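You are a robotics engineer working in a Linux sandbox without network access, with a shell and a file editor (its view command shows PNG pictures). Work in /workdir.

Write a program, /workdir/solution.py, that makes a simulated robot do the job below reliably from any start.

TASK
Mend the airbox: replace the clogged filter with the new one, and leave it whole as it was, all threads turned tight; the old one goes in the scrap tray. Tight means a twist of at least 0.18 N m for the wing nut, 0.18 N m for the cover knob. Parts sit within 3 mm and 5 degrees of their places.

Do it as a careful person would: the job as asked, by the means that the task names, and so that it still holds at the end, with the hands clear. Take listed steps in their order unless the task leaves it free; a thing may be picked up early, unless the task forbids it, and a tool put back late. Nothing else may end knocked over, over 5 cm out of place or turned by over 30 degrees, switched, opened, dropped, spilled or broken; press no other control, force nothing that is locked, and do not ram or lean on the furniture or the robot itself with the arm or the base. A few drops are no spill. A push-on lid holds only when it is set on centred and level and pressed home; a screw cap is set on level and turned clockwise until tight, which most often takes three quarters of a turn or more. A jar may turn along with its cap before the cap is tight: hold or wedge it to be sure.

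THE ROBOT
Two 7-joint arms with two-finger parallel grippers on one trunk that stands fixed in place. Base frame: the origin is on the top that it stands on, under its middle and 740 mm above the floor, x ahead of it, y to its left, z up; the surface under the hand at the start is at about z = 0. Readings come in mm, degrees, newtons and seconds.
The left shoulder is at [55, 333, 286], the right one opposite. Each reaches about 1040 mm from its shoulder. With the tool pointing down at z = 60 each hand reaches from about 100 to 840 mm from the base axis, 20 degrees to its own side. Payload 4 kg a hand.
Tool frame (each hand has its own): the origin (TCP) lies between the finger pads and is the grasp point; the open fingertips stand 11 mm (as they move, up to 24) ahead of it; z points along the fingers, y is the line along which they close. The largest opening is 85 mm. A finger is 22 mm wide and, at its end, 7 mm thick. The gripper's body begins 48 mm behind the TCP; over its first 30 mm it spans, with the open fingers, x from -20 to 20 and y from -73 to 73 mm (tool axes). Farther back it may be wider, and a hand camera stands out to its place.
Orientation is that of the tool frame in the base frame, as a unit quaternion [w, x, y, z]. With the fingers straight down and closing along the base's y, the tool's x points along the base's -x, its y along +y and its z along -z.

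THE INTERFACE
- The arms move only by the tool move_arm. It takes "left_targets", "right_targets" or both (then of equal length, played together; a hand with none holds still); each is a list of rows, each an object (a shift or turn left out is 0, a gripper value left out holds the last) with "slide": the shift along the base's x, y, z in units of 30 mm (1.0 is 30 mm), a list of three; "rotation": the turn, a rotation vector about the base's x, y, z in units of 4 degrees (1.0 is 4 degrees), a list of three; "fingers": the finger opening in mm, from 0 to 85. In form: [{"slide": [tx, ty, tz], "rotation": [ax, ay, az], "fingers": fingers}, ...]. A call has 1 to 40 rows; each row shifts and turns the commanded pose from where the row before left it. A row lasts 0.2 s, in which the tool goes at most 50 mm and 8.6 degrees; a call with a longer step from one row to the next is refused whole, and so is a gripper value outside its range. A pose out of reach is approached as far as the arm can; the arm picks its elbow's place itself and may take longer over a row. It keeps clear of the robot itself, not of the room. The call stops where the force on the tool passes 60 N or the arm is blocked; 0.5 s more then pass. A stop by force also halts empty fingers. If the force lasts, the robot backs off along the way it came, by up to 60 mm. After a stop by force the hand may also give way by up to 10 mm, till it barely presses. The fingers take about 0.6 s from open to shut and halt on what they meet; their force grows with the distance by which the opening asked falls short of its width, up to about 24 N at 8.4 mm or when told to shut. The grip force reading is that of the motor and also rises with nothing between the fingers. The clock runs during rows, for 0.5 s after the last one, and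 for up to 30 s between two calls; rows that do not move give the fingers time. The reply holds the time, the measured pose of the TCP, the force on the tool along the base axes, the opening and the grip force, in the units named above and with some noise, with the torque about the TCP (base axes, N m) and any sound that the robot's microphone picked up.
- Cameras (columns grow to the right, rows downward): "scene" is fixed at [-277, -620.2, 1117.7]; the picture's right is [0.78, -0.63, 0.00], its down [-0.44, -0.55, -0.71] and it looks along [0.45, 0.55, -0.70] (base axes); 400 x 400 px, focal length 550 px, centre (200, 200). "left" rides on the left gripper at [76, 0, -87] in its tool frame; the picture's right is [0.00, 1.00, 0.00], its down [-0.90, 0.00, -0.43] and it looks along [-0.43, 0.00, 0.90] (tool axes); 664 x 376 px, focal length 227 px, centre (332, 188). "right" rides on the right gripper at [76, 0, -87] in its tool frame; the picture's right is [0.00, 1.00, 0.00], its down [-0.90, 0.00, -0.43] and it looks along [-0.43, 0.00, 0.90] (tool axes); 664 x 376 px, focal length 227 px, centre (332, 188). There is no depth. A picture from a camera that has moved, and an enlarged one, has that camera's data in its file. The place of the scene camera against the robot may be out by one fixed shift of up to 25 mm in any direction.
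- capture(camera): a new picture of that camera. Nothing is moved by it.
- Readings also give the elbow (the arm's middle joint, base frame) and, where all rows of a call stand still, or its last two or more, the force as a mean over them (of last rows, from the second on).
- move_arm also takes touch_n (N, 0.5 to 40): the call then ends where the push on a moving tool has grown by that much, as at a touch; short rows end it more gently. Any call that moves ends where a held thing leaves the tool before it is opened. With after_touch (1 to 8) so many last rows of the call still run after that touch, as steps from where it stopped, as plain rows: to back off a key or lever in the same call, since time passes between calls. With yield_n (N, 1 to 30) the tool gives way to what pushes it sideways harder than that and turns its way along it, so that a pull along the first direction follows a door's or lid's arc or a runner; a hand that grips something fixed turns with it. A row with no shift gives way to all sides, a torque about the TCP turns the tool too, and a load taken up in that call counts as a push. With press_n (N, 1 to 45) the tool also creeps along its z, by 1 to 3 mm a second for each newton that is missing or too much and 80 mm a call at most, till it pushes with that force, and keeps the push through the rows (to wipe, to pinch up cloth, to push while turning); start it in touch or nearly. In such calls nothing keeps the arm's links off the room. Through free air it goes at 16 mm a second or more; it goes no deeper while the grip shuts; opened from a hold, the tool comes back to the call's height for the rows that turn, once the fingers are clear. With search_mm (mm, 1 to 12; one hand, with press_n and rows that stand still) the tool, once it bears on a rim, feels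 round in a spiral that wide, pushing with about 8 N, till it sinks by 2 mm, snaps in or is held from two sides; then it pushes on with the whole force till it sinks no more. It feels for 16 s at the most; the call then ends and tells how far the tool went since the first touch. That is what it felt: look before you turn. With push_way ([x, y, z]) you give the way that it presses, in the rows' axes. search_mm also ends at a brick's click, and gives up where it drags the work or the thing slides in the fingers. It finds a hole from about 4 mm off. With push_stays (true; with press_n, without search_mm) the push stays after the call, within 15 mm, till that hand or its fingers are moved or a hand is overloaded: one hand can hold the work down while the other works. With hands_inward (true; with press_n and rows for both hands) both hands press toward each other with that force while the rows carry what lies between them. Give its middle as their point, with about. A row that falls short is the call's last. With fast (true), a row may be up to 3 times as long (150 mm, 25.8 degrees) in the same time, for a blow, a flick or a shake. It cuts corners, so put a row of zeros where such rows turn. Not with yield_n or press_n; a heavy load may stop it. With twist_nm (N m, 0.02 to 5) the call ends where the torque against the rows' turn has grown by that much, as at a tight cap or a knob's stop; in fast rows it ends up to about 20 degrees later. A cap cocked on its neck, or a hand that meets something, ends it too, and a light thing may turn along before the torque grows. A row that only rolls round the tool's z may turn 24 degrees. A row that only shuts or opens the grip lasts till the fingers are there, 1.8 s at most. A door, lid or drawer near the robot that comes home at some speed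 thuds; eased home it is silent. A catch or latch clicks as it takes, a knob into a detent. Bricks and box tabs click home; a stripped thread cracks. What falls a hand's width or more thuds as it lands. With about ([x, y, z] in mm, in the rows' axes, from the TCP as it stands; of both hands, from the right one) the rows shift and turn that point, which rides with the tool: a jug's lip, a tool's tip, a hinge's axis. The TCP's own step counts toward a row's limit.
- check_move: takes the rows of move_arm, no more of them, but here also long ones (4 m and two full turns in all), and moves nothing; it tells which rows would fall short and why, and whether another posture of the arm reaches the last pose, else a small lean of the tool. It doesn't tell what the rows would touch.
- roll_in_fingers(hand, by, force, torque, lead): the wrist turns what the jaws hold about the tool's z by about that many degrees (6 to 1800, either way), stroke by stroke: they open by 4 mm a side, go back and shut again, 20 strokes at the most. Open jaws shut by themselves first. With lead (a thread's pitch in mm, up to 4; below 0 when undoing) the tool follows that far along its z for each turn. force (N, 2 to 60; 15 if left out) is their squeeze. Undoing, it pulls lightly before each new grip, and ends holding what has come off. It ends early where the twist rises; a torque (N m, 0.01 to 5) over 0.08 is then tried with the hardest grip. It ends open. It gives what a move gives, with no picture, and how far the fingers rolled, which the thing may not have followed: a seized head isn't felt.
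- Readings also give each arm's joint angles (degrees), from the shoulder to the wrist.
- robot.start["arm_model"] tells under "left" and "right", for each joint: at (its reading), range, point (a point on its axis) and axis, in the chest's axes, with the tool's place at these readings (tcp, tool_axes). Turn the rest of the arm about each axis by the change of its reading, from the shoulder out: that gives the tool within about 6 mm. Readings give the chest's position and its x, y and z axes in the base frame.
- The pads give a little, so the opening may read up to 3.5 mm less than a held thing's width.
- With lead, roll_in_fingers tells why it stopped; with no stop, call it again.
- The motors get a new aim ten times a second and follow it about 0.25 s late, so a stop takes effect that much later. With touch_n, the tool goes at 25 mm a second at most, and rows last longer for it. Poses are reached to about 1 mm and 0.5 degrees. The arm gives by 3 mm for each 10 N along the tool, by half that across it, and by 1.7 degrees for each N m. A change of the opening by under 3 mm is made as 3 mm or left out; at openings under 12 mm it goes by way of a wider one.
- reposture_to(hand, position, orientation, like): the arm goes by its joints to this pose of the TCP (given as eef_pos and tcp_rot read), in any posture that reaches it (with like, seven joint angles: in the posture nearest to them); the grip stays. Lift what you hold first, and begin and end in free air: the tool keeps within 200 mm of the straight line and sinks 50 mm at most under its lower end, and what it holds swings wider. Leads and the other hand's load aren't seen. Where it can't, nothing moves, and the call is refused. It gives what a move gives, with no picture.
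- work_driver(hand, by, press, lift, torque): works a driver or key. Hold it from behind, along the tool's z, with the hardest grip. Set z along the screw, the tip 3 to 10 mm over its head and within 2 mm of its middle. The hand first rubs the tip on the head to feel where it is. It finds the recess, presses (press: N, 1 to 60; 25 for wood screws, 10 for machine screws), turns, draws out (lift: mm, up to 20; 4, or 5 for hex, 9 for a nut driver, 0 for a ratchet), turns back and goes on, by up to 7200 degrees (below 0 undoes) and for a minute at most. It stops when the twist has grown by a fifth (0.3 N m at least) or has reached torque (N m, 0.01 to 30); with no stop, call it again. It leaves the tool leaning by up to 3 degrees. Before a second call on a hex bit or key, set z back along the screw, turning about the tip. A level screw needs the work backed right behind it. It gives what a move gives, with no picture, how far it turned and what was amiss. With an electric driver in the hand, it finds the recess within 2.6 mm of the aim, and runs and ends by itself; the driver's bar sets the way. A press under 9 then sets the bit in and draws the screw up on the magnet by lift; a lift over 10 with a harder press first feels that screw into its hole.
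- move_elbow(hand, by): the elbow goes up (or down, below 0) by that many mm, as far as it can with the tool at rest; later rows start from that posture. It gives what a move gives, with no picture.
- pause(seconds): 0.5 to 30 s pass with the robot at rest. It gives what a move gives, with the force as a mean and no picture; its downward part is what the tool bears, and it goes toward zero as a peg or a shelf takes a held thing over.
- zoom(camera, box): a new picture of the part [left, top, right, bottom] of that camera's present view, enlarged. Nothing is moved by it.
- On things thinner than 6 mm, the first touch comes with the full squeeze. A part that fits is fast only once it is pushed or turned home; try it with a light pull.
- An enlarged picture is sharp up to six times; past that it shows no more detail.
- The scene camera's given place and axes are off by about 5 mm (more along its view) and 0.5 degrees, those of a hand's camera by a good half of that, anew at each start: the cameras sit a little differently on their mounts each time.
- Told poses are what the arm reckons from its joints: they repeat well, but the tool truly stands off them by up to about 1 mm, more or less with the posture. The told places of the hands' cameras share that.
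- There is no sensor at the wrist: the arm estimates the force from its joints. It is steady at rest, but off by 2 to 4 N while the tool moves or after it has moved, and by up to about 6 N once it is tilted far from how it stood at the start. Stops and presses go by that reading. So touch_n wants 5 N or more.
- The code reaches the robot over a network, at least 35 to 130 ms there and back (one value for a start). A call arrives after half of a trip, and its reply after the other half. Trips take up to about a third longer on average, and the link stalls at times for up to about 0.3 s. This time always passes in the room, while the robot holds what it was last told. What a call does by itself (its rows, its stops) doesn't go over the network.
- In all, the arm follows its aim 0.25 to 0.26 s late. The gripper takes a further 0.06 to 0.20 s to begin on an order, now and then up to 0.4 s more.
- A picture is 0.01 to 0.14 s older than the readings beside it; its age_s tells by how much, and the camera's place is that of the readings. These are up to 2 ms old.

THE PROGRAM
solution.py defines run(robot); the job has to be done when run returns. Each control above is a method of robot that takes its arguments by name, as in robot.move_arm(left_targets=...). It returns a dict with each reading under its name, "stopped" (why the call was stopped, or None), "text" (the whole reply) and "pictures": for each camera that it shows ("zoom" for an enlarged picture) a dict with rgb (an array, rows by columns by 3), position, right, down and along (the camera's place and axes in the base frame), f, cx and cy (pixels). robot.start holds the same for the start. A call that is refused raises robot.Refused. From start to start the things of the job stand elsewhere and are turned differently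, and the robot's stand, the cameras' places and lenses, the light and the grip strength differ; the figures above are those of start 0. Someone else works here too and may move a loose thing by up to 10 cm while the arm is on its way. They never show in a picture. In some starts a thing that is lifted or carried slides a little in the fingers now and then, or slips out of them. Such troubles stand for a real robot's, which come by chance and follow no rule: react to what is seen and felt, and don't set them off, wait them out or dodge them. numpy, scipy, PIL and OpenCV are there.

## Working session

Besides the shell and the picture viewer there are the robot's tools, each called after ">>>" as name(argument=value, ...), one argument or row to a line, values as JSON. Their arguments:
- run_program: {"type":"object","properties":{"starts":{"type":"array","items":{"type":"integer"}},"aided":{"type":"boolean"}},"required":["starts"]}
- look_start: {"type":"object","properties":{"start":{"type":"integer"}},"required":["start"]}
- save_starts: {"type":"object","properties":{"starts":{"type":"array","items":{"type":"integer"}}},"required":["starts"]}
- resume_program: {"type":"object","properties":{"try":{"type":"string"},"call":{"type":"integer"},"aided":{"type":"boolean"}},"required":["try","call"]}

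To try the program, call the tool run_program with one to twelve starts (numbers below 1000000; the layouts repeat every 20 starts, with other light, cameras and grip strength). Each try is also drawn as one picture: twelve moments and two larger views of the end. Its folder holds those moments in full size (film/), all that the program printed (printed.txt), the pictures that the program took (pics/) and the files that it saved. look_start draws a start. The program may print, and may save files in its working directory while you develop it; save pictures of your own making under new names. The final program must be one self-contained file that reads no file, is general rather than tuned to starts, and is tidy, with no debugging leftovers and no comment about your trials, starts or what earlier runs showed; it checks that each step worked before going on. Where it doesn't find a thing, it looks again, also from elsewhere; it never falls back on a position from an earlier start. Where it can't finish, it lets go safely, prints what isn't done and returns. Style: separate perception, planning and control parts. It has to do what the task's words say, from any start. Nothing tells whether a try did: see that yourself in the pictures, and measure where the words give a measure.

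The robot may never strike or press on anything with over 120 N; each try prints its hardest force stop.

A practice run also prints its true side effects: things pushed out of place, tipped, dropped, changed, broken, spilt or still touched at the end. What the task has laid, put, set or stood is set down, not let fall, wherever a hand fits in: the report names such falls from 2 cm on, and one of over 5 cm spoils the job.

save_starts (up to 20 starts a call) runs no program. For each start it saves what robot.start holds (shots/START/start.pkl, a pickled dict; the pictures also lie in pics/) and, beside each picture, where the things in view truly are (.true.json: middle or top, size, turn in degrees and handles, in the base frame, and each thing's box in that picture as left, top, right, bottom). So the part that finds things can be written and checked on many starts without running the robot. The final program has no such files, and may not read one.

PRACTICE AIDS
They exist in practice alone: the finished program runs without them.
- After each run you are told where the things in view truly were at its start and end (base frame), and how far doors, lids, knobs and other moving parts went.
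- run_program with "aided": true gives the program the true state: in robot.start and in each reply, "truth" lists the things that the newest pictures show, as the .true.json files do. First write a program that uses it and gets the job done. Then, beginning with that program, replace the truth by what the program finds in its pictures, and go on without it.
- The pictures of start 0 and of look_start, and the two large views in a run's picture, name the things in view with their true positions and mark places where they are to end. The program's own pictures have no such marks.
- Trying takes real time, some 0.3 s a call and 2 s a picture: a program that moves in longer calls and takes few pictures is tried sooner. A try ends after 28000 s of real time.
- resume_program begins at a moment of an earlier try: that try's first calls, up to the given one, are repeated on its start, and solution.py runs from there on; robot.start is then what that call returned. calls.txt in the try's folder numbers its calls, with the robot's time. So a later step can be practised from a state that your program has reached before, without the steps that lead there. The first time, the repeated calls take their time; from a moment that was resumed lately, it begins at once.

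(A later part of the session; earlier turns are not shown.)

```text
down 92.7 [257.8, 256.0, 49.6] yaw 159.2 F [0.5, 0.3, 0.8] M [0.01, -0.01, -0.13] w 58.1 J [-136.4, -141.8, -23.2, 32.5] stopped in row 10 (left hand): the force on the tool changed by as much as was asked; the commanded pose now lies on the row's line, as far along as the tool got
seen {'name': 'new filter', 'centre': [257.0, 256.0, 25.0], 'size': [58.0, 58.0, 50.0], 'yaw': 24.0, 'tilt': 0, 'foot_top_z': [0.0, 50.0]}
grip 97.9 [258.3, 255.7, 50.1] yaw 159.3 F [0.3, -0.8, 0.1] M [0.03, 0.2, -0.15] w 58.1 J [-136.1, -141.4, -23.4, 32.7] 
carried 101.8 [258.7, 255.8, 89.9] yaw 159.3 F [0.5, 0.4, -1.0] M [-0.1, 0.16, -0.07] w 58.1 J [-133.7, -138.2, -19.4, 30.0] 
held (array([ -1.7,   0.2, -24.9]), 0)
down 104.5 [258.9, 255.8, 49.9] yaw 159.3 F [1.6, 0.9, 2.2] M [-0.25, 0.08, 0.0] w 58.1 J [-136.0, -141.3, -23.4, 32.7] stopped in row 10 (left hand): the force on the tool changed by as much as was asked; the commanded pose now lies on the row's line, as far along as the tool got

start 8: the program ran to its end; ended at 106 s after 69 calls; force stops 0; side effects: none; picture: runs/012_start8/film.png
truly, at the start (base frame, mm): new filter middle [221.0, 322.0, 25.0], turned 12.0 degrees; airbox cover middle [200.0, -50.0, 80.0], turned -90.0 degrees; cover knob middle [200.0, -50.0, 136.0], turned -90.0 degrees; scrap tray top [320.0, -430.0, 4.0], turned -90.0 degrees; leaflet middle [507.0, 62.0, 133.0], turned -70.0 degrees; ball bearing middle [240.0, -290.0, 7.0], turned -85.0 degrees
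truly, at the end (base frame, mm): new filter middle [222.0, 322.0, 25.0], turned 7.0 degrees; airbox cover middle [200.0, -50.0, 80.0], turned -90.0 degrees; cover knob middle [200.0, -50.0, 136.0], turned -90.0 degrees; scrap tray top [320.0, -430.0, 4.0], turned -90.0 degrees; leaflet middle [507.0, 62.0, 133.0], turned -70.0 degrees; ball bearing middle [240.0, -290.0, 7.0], turned -85.0 degrees; scrap tray middle [320.0, -430.0, 15.0], turned -90.0 degrees
M [0.22, 0.26, 0.02] w 58.1 J [-149.0, -135.2, -19.9, 33.2] 
held (array([  0.5,   0.4, -24.6]), 0)
down 69.5 [221.5, 321.9, 49.8] yaw 176.9 F [0.9, -0.4, 1.2] M [0.1, 0.09, 0.07] w 58.1 J [-151.8, -138.5, -25.8, 37.7] stopped in row 10 (left hand): the force on the tool changed by as much as was asked; the commanded pose now lies on the row's line, as far along as the tool got
seen {'name': 'new filter', 'centre': [221.0, 322.0, 25.0], 'size': [58.0, 58.0, 50.0], 'yaw': 12.0, 'tilt': 0, 'foot_top_z': [0.0, 50.0]}
grip 74.6 [220.6, 321.8, 50.4] yaw 177.1 F [0.8, 1.4, 0.2] M [-0.14, 0.15, -0.01] w 58.1 J [-151.2, -138.0, -26.2, 38.1] 
carried 78.3 [220.3, 322.1, 90.4] yaw 177.2 F [0.6, -0.1, 3.2] M [0.0, -0.26, 0.01] w 57.6 J [-147.9, -133.7, -20.5, 33.9] 
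held (array([  0.7,  -0.1, -28.4]), 4)
down 80.7 [220.7, 321.9, 54.3] yaw 177.1 F [1.1, 0.2, 1.1] M [0.05, 0.09, -0.02] w 57.6 J [-150.5, -136.8, -26.0, 38.3] stopped in row 9 (left hand): the force on the tool changed by as much as was asked; the commanded pose now lies on the row's line, as far along as the tool got
seen {'name': 'new filter', 'centre': [222.0, 322.0, 25.0], 'size': [58.0, 58.0, 50.0], 'yaw': 7.0, 'tilt': 0, 'foot_top_z': [0.0, 50.0]}
grip 85.5 [221.3, 322.3, 49.4] yaw 177.0 F [1.3, 0.1, 0.3] M [0.04, 0.14, 0.15] w 57.6 J [-150.9, -137.3, -26.5, 38.8] 
carried 89.3 [221.2, 323.0, 89.5] yaw 177.0 F [1.4, -0.9, 2.4] M [0.17, -0.01, -0.02] w 57.6 J [-147.5, -132.8, -21.1, 35.1] 
held (array([ -0.2,   0. , -24.5]), 0)
down 92.0 [221.6, 322.4, 49.4] yaw 176.8 F [1.0, -0.2, 1.3] M [0.11, -0.06, 0.08] w 57.6 J [-150.3, -136.3, -27.2, 39.7] stopped in row 10 (left hand): the force on the tool changed by as much as was asked; the commanded pose now lies on the row's line, as far along as the tool got
seen {'name': 'new filter', 'centre': [222.0, 322.0, 25.0], 'size': [58.0, 58.0, 50.0], 'yaw': 7.0, 'tilt': 0, 'foot_top_z': [0.0, 50.0]}
grip 96.7 [220.9, 322.1, 48.8] yaw 177.0 F [2.6, -1.2, 2.8] M [0.22, 0.1, 0.02] w 57.6 J [-149.9, -136.3, -27.4, 39.4] 
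carried 100.4 [220.3, 322.3, 88.7] yaw 177.2 F [-0.8, -0.7, 2.4] M [0.11, -0.29, 0.08] w 57.6 J [-146.4, -131.5, -21.8, 35.6] 
held (array([  0.7,  -0.3, -23.7]), 0)
down 103.0 [221.2, 321.7, 48.8] yaw 177.0 F [1.5, -0.8, 1.5] M [0.07, 0.19, -0.05] w 57.6 J [-149.2, -135.3, -28.1, 40.3] stopped in row 10 (left hand): the force on the tool changed by as much as was asked; the commanded pose now lies on the row's line, as far along as the tool got

start 9: the program ran to its end; ended at 107 s after 70 calls; force stops 0; side effects: none; picture: runs/012_start9/film.png
truly, at the start (base frame, mm): new filter middle [224.0, 262.0, 25.0], turned -89.0 degrees; airbox cover middle [200.0, 0.0, 80.0], turned -90.0 degrees; cover knob middle [200.0, 0.0, 136.0], turned -90.0 degrees; scrap tray top [320.0, -380.0, 4.0], turned -90.0 degrees; leaflet middle [491.0, 137.0, 133.0], turned -95.0 degrees; ball bearing middle [240.0, -240.0, 7.0], turned -85.0 degrees; scrap tray middle [320.0, -380.0, 15.0], turned -90.0 degrees
truly, at the end (base frame, mm): new filter middle [207.0, 303.0, 25.0], turned -89.0 degrees; airbox cover middle [200.0, 0.0, 80.0], turned -90.0 degrees; cover knob middle [200.0, 0.0, 136.0], turned -90.0 degrees; scrap tray top [320.0, -380.0, 4.0], turned -90.0 degrees; leaflet middle [491.0, 137.0, 133.0], turned -95.0 degrees; ball bearing middle [240.0, -240.0, 7.0], turned -85.0 degrees; scrap tray middle [320.0, -380.0, 15.0], turned -90.0 degrees
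 F [-0.4, 1.5, 3.5] M [-0.2, -0.04, 0.07] w 57.7 J [-136.9, -146.1, -20.6, 30.1] stopped in row 10 (left hand): the force on the tool changed by as much as was asked; the commanded pose now lies on the row's line, as far along as the tool got
seen {'name': 'new filter', 'centre': [224.0, 261.0, 25.0], 'size': [58.0, 58.0, 50.0], 'yaw': -90.0, 'tilt': 0, 'foot_top_z': [0.0, 50.0]}
grip 75.5 [223.8, 262.0, 49.8] yaw 157.7 F [0.1, 0.4, 0.5] M [-0.05, 0.07, 0.09] w 57.7 J [-136.8, -145.7, -20.6, 30.3] 
carried 79.3 [223.3, 262.5, 89.2] yaw 157.7 F [-1.4, -0.1, 2.5] M [-0.1, -0.25, -0.08] w 57.7 J [-134.1, -142.2, -16.4, 27.4] 
held (array([  0.7,  -0.5, -25.2]), 0)
down 82.0 [223.4, 262.4, 49.7] yaw 157.6 F [-0.3, 1.6, 2.5] M [-0.19, -0.08, 0.12] w 57.7 J [-136.8, -145.8, -20.6, 30.3] stopped in row 10 (left hand): the force on the tool changed by as much as was asked; the commanded pose now lies on the row's line, as far along as the tool got
seen {'name': 'new filter', 'centre': [224.0, 262.0, 25.0], 'size': [58.0, 58.0, 50.0], 'yaw': -90.0, 'tilt': 0, 'foot_top_z': [0.0, 50.0]}
grip 87.1 [224.3, 262.6, 49.4] yaw 157.5 F [-0.7, 0.3, 0.4] M [-0.06, 0.02, 0.08] w 57.7 J [-137.0, -145.7, -20.8, 30.7] 
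carried 91.1 [223.9, 262.4, 88.5] yaw 157.3 F [-1.0, 0.9, 1.0] M [-0.2, -0.07, 0.07] w 57.7 J [-134.0, -142.2, -16.4, 27.5] 
held (array([ -0.9,   0.6, -24.5]), 0)
down 93.8 [223.8, 262.1, 49.3] yaw 157.3 F [1.0, 0.2, 2.5] M [-0.18, 0.12, -0.03] w 57.7 J [-136.0, -144.6, -21.5, 31.6] stopped in row 10 (left hand): the force on the tool changed by as much as was asked; the commanded pose now lies on the row's line, as far along as the tool got
seen {'name': 'new filter', 'centre': [224.0, 262.0, 25.0], 'size': [58.0, 58.0, 50.0], 'yaw': -90.0, 'tilt': 0, 'foot_top_z': [0.0, 50.0]}
grip 99.1 [224.0, 262.1, 49.6] yaw 157.8 F [0.0, -0.6, 1.2] M [0.12, -0.05, -0.13] w 57.7 J [-136.0, -144.3, -21.8, 31.6] 
carried 101.8 [224.3, 297.5, 199.9] yaw 157.7 F [-0.5, 0.8, 2.0] M [-0.19, -0.18, 0.04] w 0.0 J [-129.5, -132.5, -3.6, 23.2] stopped in row 11 (left hand): the held thing left the tool; the commanded pose is now the measured one
   said: ["left joints allow a turn about the tool's z of: [160.0, -290.0]", 'heard: thud', 'stopped in row 11 (left hand): the held thing left the tool; the commanded pose is now the measured one'] stopped in row 11 (left hand): the held thing left the tool; the commanded pose is now the measured one
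held (array([ -17.3,    5.5, -174.9]), 0)

start 10: the program ran to its end; ended at 109 s after 69 calls; force stops 0; side effects: none; picture: runs/012_start10/film.png
truly, at the start (base frame, mm): new filter middle [216.0, 438.0, 25.0], turned -107.0 degrees; airbox cover middle [150.0, 50.0, 80.0], turned -90.0 degrees; cover knob middle [150.0, 50.0, 136.0], turned -90.0 degrees; scrap tray top [270.0, -330.0, 4.0], turned -90.0 degrees; leaflet middle [500.0, 180.0, 133.0], turned -89.0 degrees; spray can middle [590.0, 550.0, 98.0], turned -100.0 degrees; ball bearing middle [190.0, -190.0, 7.0], turned -85.0 degrees; scrap tray middle [270.0, -330.0, 15.0], turned -90.0 degrees
truly, at the end (base frame, mm): new filter middle [216.0, 438.0, 25.0], turned -107.0 degrees; airbox cover middle [150.0, 50.0, 80.0], turned -90.0 degrees; cover knob middle [150.0, 50.0, 136.0], turned -90.0 degrees; scrap tray top [270.0, -330.0, 4.0], turned -90.0 degrees; leaflet middle [500.0, 180.0, 133.0], turned -89.0 degrees; spray can middle [590.0, 550.0, 98.0], turned -100.0 degrees; scrap tray middle [270.0, -330.0, 15.0], turned -90.0 degrees; ball bearing middle [190.0, -190.0, 7.0], turned -85.0 degrees
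M [0.14, -0.12, -0.34] w 57.8 J [95.5, 93.7, 48.0, -70.1] 
held (array([ -0.7,  -0.3, -23.9]), 0)
down 70.8 [215.6, 438.0, 49.0] yaw -145.1 F [-1.2, -1.6, -0.4] M [0.21, -0.15, -0.11] w 57.8 J [96.7, 99.3, 54.2, -70.9] stopped in row 10 (left hand): the force on the tool changed by as much as was asked; the commanded pose now lies on the row's line, as far along as the tool got
seen {'name': 'new filter', 'centre': [215.0, 438.0, 25.0], 'size': [58.0, 58.0, 50.0], 'yaw': -107.0, 'tilt': 0, 'foot_top_z': [0.0, 50.0]}
grip 75.9 [215.8, 437.2, 50.0] yaw -145.2 F [-0.2, -0.7, 0.0] M [0.14, 0.24, -0.32] w 57.8 J [96.6, 99.2, 54.1, -70.8] 
carried 79.9 [216.7, 437.2, 89.7] yaw -145.3 F [-1.3, -1.3, -0.9] M [0.08, -0.07, -0.24] w 57.8 J [95.4, 94.3, 47.6, -69.1] 
held (array([ -0.7,  -0.2, -24.7]), 0)
down 82.6 [216.0, 437.8, 50.1] yaw -145.2 F [-0.8, -2.2, 0.0] M [0.43, 0.03, -0.35] w 57.8 J [96.6, 99.3, 54.0, -70.7] stopped in row 10 (left hand): the force on the tool changed by as much as was asked; the commanded pose now lies on the row's line, as far along as the tool got
seen {'name': 'new filter', 'centre': [216.0, 438.0, 25.0], 'size': [58.0, 58.0, 50.0], 'yaw': -107.0, 'tilt': 0, 'foot_top_z': [0.0, 50.0]}
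grip 87.9 [216.0, 437.6, 49.6] yaw -145.7 F [-0.2, -1.8, -0.4] M [0.1, 0.04, -0.33] w 57.8 J [97.0, 99.5, 54.1, -70.4] 
carried 91.9 [215.2, 437.5, 89.7] yaw -145.7 F [-1.4, -1.4, -0.8] M [0.05, 0.06, -0.22] w 57.8 J [95.6, 94.7, 47.5, -68.7] 
held (array([ -0.2,   0.5, -24.7]), 0)
down 94.6 [215.4, 437.3, 49.5] yaw -145.7 F [-0.5, -2.1, 0.6] M [0.12, 0.16, -0.28] w 57.8 J [97.0, 99.8, 53.9, -70.2] stopped in row 10 (left hand): the force on the tool changed by as much as was asked; the commanded pose now lies on the row's line, as far along as the tool got
seen {'name': 'new filter', 'centre': [216.0, 438.0, 25.0], 'size': [58.0, 58.0, 50.0], 'yaw': -107.0, 'tilt': 0, 'foot_top_z': [0.0, 50.0]}
grip 99.8 [215.2, 437.9, 48.8] yaw -145.4 F [-0.4, -0.6, 0.4] M [-0.09, 0.1, -0.01] w 57.8 J [96.3, 99.8, 54.0, -70.0] 
carried 103.8 [215.4, 437.1, 89.3] yaw -145.4 F [-0.3, -1.4, -0.9] M [0.26, 0.28, -0.19] w 57.8 J [95.3, 94.7, 47.5, -68.7] 
held (array([ -0.4,   0.9, -24.3]), 0)
down 106.5 [215.3, 437.6, 48.9] yaw -145.3 F [0.0, -2.4, -0.7] M [0.02, 0.28, -0.38] w 57.8 J [96.7, 100.5, 53.8, -69.6] stopped in row 10 (left hand): the force on the tool changed by as much as was asked; the commanded pose now lies on the row's line, as far along as the tool got

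start 11: the program ran to its end; ended at 110 s after 69 calls; force stops 0; side effects: none; picture: runs/012_start11/film.png
truly, at the start (base frame, mm): new filter middle [234.0, 430.0, 25.0], turned 173.0 degrees; airbox cover middle [250.0, 150.0, 80.0], turned -90.0 degrees; cover knob middle [250.0, 150.0, 136.0], turned -90.0 degrees; scrap tray top [370.0, -230.0, 4.0], turned -90.0 degrees; leaflet middle [511.0, 365.0, 133.0], turned -93.0 degrees; ball bearing middle [290.0, -90.0, 7.0], turned -85.0 degrees; spray can middle [690.0, 650.0, 98.0], turned -100.0 degrees; scrap tray middle [370.0, -230.0, 15.0], turned -90.0 degrees
truly, at the end (base frame, mm): new filter middle [233.0, 429.0, 25.0], turned 172.0 degrees; airbox cover middle [250.0, 150.0, 80.0], turned -90.0 degrees; cover knob middle [250.0, 150.0, 136.0], turned -90.0 degrees; scrap tray top [370.0, -230.0, 4.0], turned -90.0 degrees; leaflet middle [511.0, 365.0, 133.0], turned -93.0 degrees; scrap tray middle [370.0, -230.0, 15.0], turned -90.0 degrees; ball bearing middle [290.0, -90.0, 7.0], turned -85.0 degrees
.37, 0.28] w 57.6 J [102.1, 105.4, 42.9, -57.1] 
held (array([ -0.1,  -0.1, -24.8]), 0)
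down 70.7 [233.3, 430.1, 49.7] yaw -150.2 F [-1.7, 2.3, 1.6] M [-0.28, -0.25, 0.15] w 57.6 J [104.2, 110.7, 48.7, -59.1] stopped in row 10 (left hand): the force on the tool changed by as much as was asked; the commanded pose now lies on the row's line, as far along as the tool got
seen {'name': 'new filter', 'centre': [233.0, 430.0, 25.0], 'size': [58.0, 58.0, 50.0], 'yaw': 172.0, 'tilt': 0, 'foot_top_z': [0.0, 50.0]}
grip 76.1 [234.2, 429.5, 49.6] yaw -150.0 F [-1.7, 1.9, 2.0] M [-0.15, -0.21, 0.11] w 57.6 J [104.4, 110.8, 48.8, -59.4] 
carried 80.0 [233.9, 429.3, 89.3] yaw -150.1 F [-2.4, 1.8, 1.9] M [-0.29, -0.43, 0.22] w 57.6 J [102.3, 105.8, 42.8, -57.0] 
held (array([ -0.9,  -0.3, -24.3]), 0)
down 82.9 [233.7, 428.7, 49.5] yaw -150.1 F [-2.6, 2.1, 1.8] M [-0.29, -0.35, 0.26] w 57.6 J [104.6, 111.1, 48.6, -59.2] stopped in row 10 (left hand): the force on the tool changed by as much as was asked; the commanded pose now lies on the row's line, as far along as the tool got
seen {'name': 'new filter', 'centre': [234.0, 429.0, 25.0], 'size': [58.0, 58.0, 50.0], 'yaw': 173.0, 'tilt': 0, 'foot_top_z': [0.0, 50.0]}
grip 88.5 [234.0, 430.1, 49.6] yaw -149.9 F [-1.9, 2.9, 1.9] M [-0.37, -0.29, 0.23] w 57.6 J [104.5, 111.2, 48.5, -58.8] 
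carried 92.5 [233.3, 430.1, 89.6] yaw -150.3 F [-2.1, 2.4, 2.4] M [-0.27, -0.43, 0.28] w 57.6 J [102.3, 106.4, 42.5, -56.2] 
held (array([ -0.3,  -1.1, -24.6]), 0)
down 95.3 [233.7, 429.9, 49.6] yaw -150.2 F [-1.6, 2.5, 3.5] M [-0.13, -0.3, 0.13] w 57.6 J [104.6, 111.7, 48.3, -58.3] stopped in row 10 (left hand): the force on the tool changed by as much as was asked; the commanded pose now lies on the row's line, as far along as the tool got
seen {'name': 'new filter', 'centre': [233.0, 429.0, 25.0], 'size': [58.0, 58.0, 50.0], 'yaw': 172.0, 'tilt': 0, 'foot_top_z': [0.0, 50.0]}
grip 100.5 [234.0, 429.7, 49.2] yaw -150.1 F [-1.1, 2.6, 1.4] M [-0.23, -0.11, 0.11] w 57.6 J [104.9, 112.3, 48.2, -58.1] 
carried 104.3 [233.7, 429.7, 89.4] yaw -150.2 F [-0.2, 2.0, 2.4] M [-0.34, -0.13, 0.09] w 57.6 J [102.5, 106.7, 42.5, -56.2] 
held (array([ -0.7,  -0.7, -24.4]), 0)
down 107.2 [234.0, 429.8, 49.4] yaw -150.2 F [-0.5, 0.6, 3.4] M [-0.02, -0.19, 0.06] w 57.6 J [104.9, 112.0, 48.4, -58.3] stopped in row 10 (left hand): the force on the tool changed by as much as was asked; the commanded pose now lies on the row's line, as far along as the tool got

start 12: the program ran to its end; ended at 104 s after 69 calls; force stops 0; side effects: none; picture: runs/012_start12/film.png
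truly, at the start (base frame, mm): new filter middle [366.0, 311.0, 25.0], turned 56.0 degrees; airbox cover middle [250.0, 150.0, 80.0], turned -90.0 degrees; cover knob middle [250.0, 150.0, 136.0], turned -90.0 degrees; scrap tray top [370.0, -230.0, 4.0], turned -90.0 degrees; ball bearing middle [290.0, -90.0, 7.0], turned -85.0 degrees; leaflet middle [602.0, 161.0, 133.0], turned -97.0 degrees; scrap tray middle [370.0, -230.0, 15.0], turned -90.0 degrees
truly, at the end (base frame, mm): new filter middle [367.0, 310.0, 25.0], turned 56.0 degrees; airbox cover middle [250.0, 150.0, 80.0], turned -90.0 degrees; cover knob middle [250.0, 150.0, 136.0], turned -90.0 degrees; scrap tray top [370.0, -230.0, 4.0], turned -90.0 degrees; leaflet middle [602.0, 161.0, 133.0], turned -97.0 degrees; scrap tray middle [370.0, -230.0, 15.0], turned -90.0 degrees; ball bearing middle [290.0, -90.0, 7.0], turned -85.0 degrees
 M [-0.11, -0.35, -0.01] w 58.1 J [25.2, 28.2, -21.5, -66.6] 
held (array([  0.8,   0.1, -25.6]), 0)
down 68.1 [366.4, 310.6, 50.8] yaw -93.6 F [-2.8, 1.5, 0.5] M [-0.12, -0.58, -0.03] w 58.1 J [19.8, 21.8, -28.0, -60.8] stopped in row 10 (left hand): the force on the tool changed by as much as was asked; the commanded pose now lies on the row's line, as far along as the tool got
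seen {'name': 'new filter', 'centre': [367.0, 311.0, 25.0], 'size': [58.0, 58.0, 50.0], 'yaw': 56.0, 'tilt': 0, 'foot_top_z': [0.0, 50.0]}
grip 72.7 [365.7, 310.7, 50.1] yaw -93.6 F [-1.1, 0.4, 0.6] M [-0.1, -0.27, -0.18] w 58.1 J [20.3, 22.3, -29.0, -59.9] 
carried 76.6 [365.7, 310.7, 89.4] yaw -93.6 F [-2.2, 0.6, -0.1] M [-0.21, -0.39, 0.0] w 58.1 J [25.9, 28.9, -21.9, -66.3] 
held (array([  1.3,   0.3, -24.4]), 0)
down 79.1 [365.7, 309.9, 49.9] yaw -93.6 F [-1.8, 1.4, 0.7] M [-0.21, -0.38, 0.02] w 58.1 J [20.2, 22.0, -28.7, -60.3] stopped in row 10 (left hand): the force on the tool changed by as much as was asked; the commanded pose now lies on the row's line, as far along as the tool got
seen {'name': 'new filter', 'centre': [368.0, 310.0, 25.0], 'size': [58.0, 58.0, 50.0], 'yaw': 56.0, 'tilt': 0, 'foot_top_z': [0.0, 50.0]}
grip 83.8 [365.5, 311.1, 50.0] yaw -93.7 F [-2.5, -0.4, -0.6] M [-0.01, -0.43, -0.11] w 58.1 J [20.7, 22.9, -29.4, -59.4] 
carried 87.7 [365.9, 311.0, 89.9] yaw -93.7 F [-2.2, -0.2, -0.3] M [-0.06, -0.51, -0.11] w 58.1 J [26.1, 29.5, -22.4, -65.5] 
held (array([  1.1,  -1. , -24.9]), 0)
down 90.3 [366.6, 310.6, 49.8] yaw -93.7 F [-2.7, -0.1, 0.6] M [-0.09, -0.42, -0.01] w 58.1 J [20.4, 22.6, -29.3, -59.4] stopped in row 10 (left hand): the force on the tool changed by as much as was asked; the commanded pose now lies on the row's line, as far along as the tool got
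seen {'name': 'new filter', 'centre': [367.0, 310.0, 25.0], 'size': [58.0, 58.0, 50.0], 'yaw': 56.0, 'tilt': 0, 'foot_top_z': [0.0, 50.0]}
grip 95.1 [365.8, 310.9, 50.8] yaw -93.2 F [-1.8, 1.0, 0.7] M [-0.22, -0.34, -0.12] w 58.1 J [21.0, 23.6, -30.1, -59.0] 
carried 98.8 [366.0, 310.8, 89.9] yaw -93.1 F [-1.1, -0.6, 0.4] M [-0.03, -0.32, -0.09] w 58.1 J [26.5, 30.0, -22.8, -65.6] 
held (array([  0. ,  -0.8, -25.9]), 0)
down 101.4 [367.0, 311.5, 50.5] yaw -93.1 F [-3.0, 0.2, 0.0] M [-0.06, -0.48, 0.0] w 58.1 J [20.7, 23.2, -29.7, -59.4] stopped in row 10 (left hand): the force on the tool changed by as much as was asked; the commanded pose now lies on the row's line, as far along as the tool got
```

```bash
cd /workdir; ls runs
```

```text
002_start0
003_start0
004_start0
005_start0
006_start0
007_start0
008_start0
009_start0
010_start0
011_start0
012_start1
012_start10
012_start11
012_start12
012_start2
012_start3
012_start4
012_start5
012_start6
012_start7
012_start8
012_start9
```

```bash
cd /workdir; ls; ls dev runs; cat dev/base.py; cat dev/e11.py
```

```text
dev
pics
runs
shots
solution.py
start0
dev:
base.py
e1.py
e10.py
e11.py
e2.py
e3.py
e4.py
e5.py
e6.py
e7.py
e8.py
e9.py
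hand_all0.png
hand_all1.png
m.py
mk.sh
mont.py
scene_all.png
tab.py
v.png
v2.png

runs:
002_start0
003_start0
004_start0
005_start0
006_start0
007_start0
008_start0
009_start0
010_start0
011_start0
012_start1
012_start10
012_start11
012_start12
012_start2
012_start3
012_start4
012_start5
012_start6
012_start7
012_start8
012_start9
import numpy as np, cv2, pickle
from scipy.spatial.transform import Rotation as Rot

DOWN = np.diag([-1.0, 1.0, -1.0])
def rz(d): return Rot.from_euler('z', d, degrees=True).as_matrix()
def ry(d): return Rot.from_euler('y', d, degrees=True).as_matrix()
def rx(d): return Rot.from_euler('x', d, degrees=True).as_matrix()
def q2m(q): return Rot.from_quat([q[1], q[2], q[3], q[0]]).as_matrix()
def m2q(m):
    x,y,z,w = Rot.from_matrix(m).as_quat(); return [w,x,y,z]

class Arm:
    def __init__(s, robot, side, st):
        s.r, s.side, s.st = robot, side, st
    def get(s,k): return s.st['last'][f'{s.side}_{k}']
    @property
    def p(s): return np.array(s.get('eef_pos'),float)
    @property
    def R(s): return q2m(s.get('tcp_rot'))
    def rows(s, p, R=None, step=45, rstep=8, fingers=None):
        d = np.asarray(p,float)-s.p
        rv = np.zeros(3) if R is None else Rot.from_matrix(R@s.R.T).as_rotvec(degrees=True)
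        n = int(max(1,np.ceil(np.linalg.norm(d)/step),np.ceil(np.linalg.norm(rv)/rstep)))
        row = dict(slide=list(d/n/30), rotation=list(rv/n/4))
        if fingers is not None: row['fingers']=fingers
        return [dict(row) for _ in range(n)]
    def send(s, rows, **kw):
        for i in range(0,len(rows),40):
            r = s.r.move_arm(**{f'{s.side}_targets':rows[i:i+40]}, **kw)
            s.st['last']=r
        return r
    def go(s,p,R=None,step=45,rstep=8,fingers=None,**kw):
        return s.send(s.rows(p,R,step,rstep,fingers),**kw)
    def grip(s,w,n=1):
        return s.send([dict(fingers=w)]+[{}]*(n-1))
    def show(s,tag=''):
        l=s.st['last']
        print(tag, s.side, 't',l['time_s'],'p',s.get('eef_pos'),'q',s.get('tcp_rot'),'F',s.get('contact_force'),'M',s.get('moment'),'w',s.get('width'),'g',s.get('grasp_force'),'J',s.get('joint angles'),'stop',l.get('stopped'))
def save(pic,name):
    cv2.imwrite(name+'.png',np.ascontiguousarray(pic['rgb'][...,::-1]))
    pickle.dump(pic,open(name+'.pkl','wb'))
def look_at(target, dist, yaw, pitch):
    """tool pose with camera at dist from target; pitch = camera angle below the horizon"""
    R = rz(yaw)@ry(-(90-25.5-pitch))@DOWN
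    along = R@np.array([-0.43,0,0.903])
    cam = np.asarray(target,float)-along*dist
    return cam-R@np.array([76,0,-87.]), R
def proj(pic,P):
    d=np.asarray(P,float)-pic['position']
    z=d@pic['along']
    return np.stack([pic['cx']+pic['f']*(d@pic['right'])/z, pic['cy']+pic['f']*(d@pic['down'])/z],-1)
def zoom_on(robot,cam,P,mm,name=None):
    pic=robot.capture(camera=cam)['pictures'][cam]
    u,v=proj(pic,P); h=pic['f']*mm/((np.asarray(P)-pic['position'])@pic['along'])
    H,W=pic['rgb'].shape[:2]
    z=robot.zoom(camera=cam,box=[int(max(0,u-h)),int(max(0,v-h)),int(min(W,u+h)),int(min(H,v+h))])
    if name: save(z['pictures']['zoom'],name)
    return z['pictures']['zoom']
def truth(r):
    for t in r.get('truth',[]):
        if t['name'] not in ('leaflet','scrap tray','ball bearing','spray can','oil bottle'): print('   T',t)
def said(r):
    print('   said:',[l for l in r['text'].split('\n') if not l.startswith(('left_','right_','chest','time_s'))], r.get('stopped'))
def roll(A,deg,lead=0.0,step=22,**kw):
    n=int(np.ceil(abs(deg)/step))
    z=A.R[:,2]
    rows=[dict(rotation=list(-z*deg/n/4),slide=list(-z*lead*deg/360/n/30)) for _ in range(n)]
    return A.send(rows,**kw)
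def yaw_of(R): return np.degrees(np.arctan2(-R[1,0],-R[0,0]))
def j7(A): return A.get('joint angles')[6]
def roll_rows(deg,dz=0.0,step=20):
    n=int(np.ceil(abs(deg)/step))
    return [dict(rotation=[0,0,deg/n/4],slide=[0,0,dz/n/30]) for _ in range(n)]
def sl(d,n=1): return [dict(slide=list(np.asarray(d,float)/n/30)) for _ in range(n)]
def settle(A,p,R,tol=0.3,n=4):
    for i in range(n):
        A.go(p,R)
        if np.linalg.norm(A.p-p)<tol: break
def brief(A,tag):
    print(tag,A.st['last']['time_s'],A.get('eef_pos'),'yaw %.1f'%yaw_of(A.R),'F',A.get('contact_force'),'M',A.get('moment'),'w',A.get('width'),'J',A.get('joint angles')[::2],A.st['last'].get('stopped') or '')
def undo(A,opening,pitch,n=20):
    for i in range(n):
        A.send([dict(fingers=0)]+[{}]); z0=A.p[2]; brief(A,'grip')
        A.send(roll_rows(180,pitch/2)+sl([0,0,2.5])); brief(A,'pulled')
        if A.p[2]-z0>pitch/2+1.5: print('OFF after',i+1); return
        A.send(sl([0,0,-2.5])+[dict(fingers=opening)]+roll_rows(-180))
def goyaw(A,p,yaw,cur,**kw):
    """move with explicit unwrapped yaw change"""
    dy=yaw-cur
    R=rz(yaw)@DOWN
    if abs(dy)>150:
        A.go((A.p+np.asarray(p))/2,rz(cur+dy/2)@DOWN,**kw)
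    return A.go(p,R,**kw)
def tr(robot,name,cam='right'):
    for t in robot.capture(camera=cam).get('truth',[]):
        if t['name']==name: print('   T',t['name'],t['centre'],t['yaw'],t['tilt'],t['foot_top_z']); return t
def doup(A,name,opening,pitch,tw,n=20,top=-20):
    z=A.p[2]
    for i in range(n):
        r=A.send(roll_rows(-180,-pitch/2),twist_nm=tw); brief(A,'rolled'); z-=pitch/2
        tr(A.r,name)
        if r['stopped']:
            A.st['last']=A.r.pause(seconds=0.5); brief(A,'paused'); return
        if i<2:
            z0=A.p[2]; A.send(sl([0,0,4])); brief(A,'pull'); A.send(sl([0,0,-4]))
        A.send([dict(fingers=opening)]+roll_rows(180)); A.go([250,150,z],rz(top)@DOWN)
        A.send([dict(fingers=0)]+[{}]); brief(A,'grip')
import json
SH={'left':np.array([60,330,286.]),'right':np.array([60,-330,286.])}
def wrap(a): return (a+180)%360-180
def orient(yaw,lean=0): return rz(yaw)@ry(lean)@DOWN
def yl(R):
    yaw=np.degrees(np.arctan2(-R[0,1],R[1,1])); z=rz(-yaw)@R[:,2]
    return yaw,np.degrees(np.arctan2(-z[0],-z[2]))
def azim(side,p,R):
    w=np.asarray(p)-309.5*R[:,2]-SH[side]; return np.degrees(np.arctan2(w[1],w[0])),np.linalg.norm(w)
def fly(A,p,yaw,lean=0,step=45,**kw):
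    y0,l0=yl(A.R); a0,_=azim(A.side,A.p,A.R); a1,_=azim(A.side,p,orient(yaw,lean))
    j=j7(A)*(1 if A.side=='right' else -1)
    r0=j+wrap(y0-a0-180-j); r1=wrap(yaw-a1-180)
    if abs(r1)>150 and abs(r1-r0)>180: r1-=360*np.sign(r1)
    dy=r1-r0+wrap(a1-a0); p=np.asarray(p,float)
    n=int(max(1,np.ceil(np.linalg.norm(p-A.p)/step),np.ceil((abs(dy)+abs(lean-l0))/8)))
    rows=[];Rp=A.R
    for i in range(1,n+1):
        R=orient(y0+dy*i/n,l0+(lean-l0)*i/n)
        rows.append(dict(slide=list((p-A.p)/n/30),rotation=list(Rot.from_matrix(R@Rp.T).as_rotvec(degrees=True)/4))); Rp=R
    if 'fingers' in kw: rows[0]['fingers']=kw.pop('fingers')
    return A.send(rows,**kw)
def dump(A,pic,name,tru=None):
    cv2.imwrite(name+'.png',np.ascontiguousarray(pic['rgb'][...,::-1]))
    d={k:v for k,v in pic.items() if k!='rgb'}; d.update(p=A.p,R=A.R,side=A.side,w=A.get('width'),truth=tru,J=A.get('joint angles'))
    pickle.dump(d,open(name+'.pkl','wb'))
def shot(A,name):
    r=A.r.capture(camera=A.side); dump(A,r['pictures'][A.side],name,r.get('truth')); return {t['name']:t for t in r.get('truth',[])}
def zshot(A,P,mm,name):
    c=A.p+A.R@[76,0,-87]; d=A.R.T@(np.asarray(P)-c); dep=d@[-.43,0,.903]
    u=332+227*d[1]/dep; v=188+227*(d@[-.903,0,-.43])/dep; h=227*mm/dep
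    r=A.r.zoom(camera=A.side,box=[int(max(0,u-h)),int(max(0,v-h)),int(min(664,u+h)),int(min(376,v+h))])
    dump(A,r['pictures']['zoom'],name,r.get('truth')); return {t['name']:t for t in r.get('truth',[])}
def run(robot):
    st={'last':robot.start}
    L,A=Arm(robot,'left',st),Arm(robot,'right',st)
    T={t['name']:t for t in robot.start['truth']}
    fly(L,[L.p[0],L.p[1],420],0); fly(A,[A.p[0],A.p[1],420],0)
    fly(A,[300,-260,420],0,10); L.show() 
    fly(L,[330,400,420],0,10); L.show(); A.show()
    T.update(shot(L,'sv_l')); T.update(shot(A,'sv_r'))
    fly(A,[300,0,420],0,10); T.update(shot(A,'sv_m'))
    box=np.array(T['airbox cover']['centre']); box[2]=0
    az,_=azim('right',box,DOWN)
    fly(A,box+[0,0,330],az-60)
    for i,(r,z) in enumerate([(120,200),(30,200),(-60,200),(-150,200)]):
        fly(A,box+[0,0,z],az-180+r); A.show()
        zshot(A,box+[0,0,130],50,f'cal{i}')
    fly(A,box+[0,0,400],az-180); fly(A,[300,-260,420],az-180)
    f=np.array(T['new filter']['centre']); print('filter',f)
    az,d=azim('left',f+[0,0,29],DOWN)
    if d>300: yaw,lean=az-90,0
    else: yaw,lean=az+180,-30
    fly(L,f+[0,0,300],yaw,lean); L.show()
    for k in range(6):
        R=orient(yaw,lean)
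        fly(L,f+[0,0,110],yaw,lean,fingers=85); 
        t=zshot(L,f+[0,0,15],70,f'f{k}').get('new filter'); print('seen',t)
        if t is None or t['tilt']>20: shot(L,'lost'); break
        if np.linalg.norm(np.array(t['centre'])-f)>4: print('MOVED'); f=np.array(t['centre']); fly(L,f+[0,0,110],yaw,lean)
        fly(L,f+[0,0,25],yaw,lean); L.grip(0); brief(L,'grip')
        r=L.send(sl([0,0,150],6)+sl([0,60,0],3)+sl([0,-60,0],3)+sl([0,0,-110],4)); brief(L,'carried'); 
        if r['stopped'] or 'sound' in r['text']: said(r); robot.pause(seconds=2)
        t=zshot(L,L.p-[0,0,15],50,f'h{k}').get('new filter'); print('held',t and (np.round(np.array(t['centre'])-L.p,1),t['tilt']))
        if L.get('width')<30: shot(L,f'drop{k}'); L.grip(85); f=np.array(t['centre']) if t else f; continue
        L.send(sl([0,0,-50],10),touch_n=6); brief(L,'down'); L.grip(85)
    fly(L,L.p+[0,0,150],yaw,lean)
```

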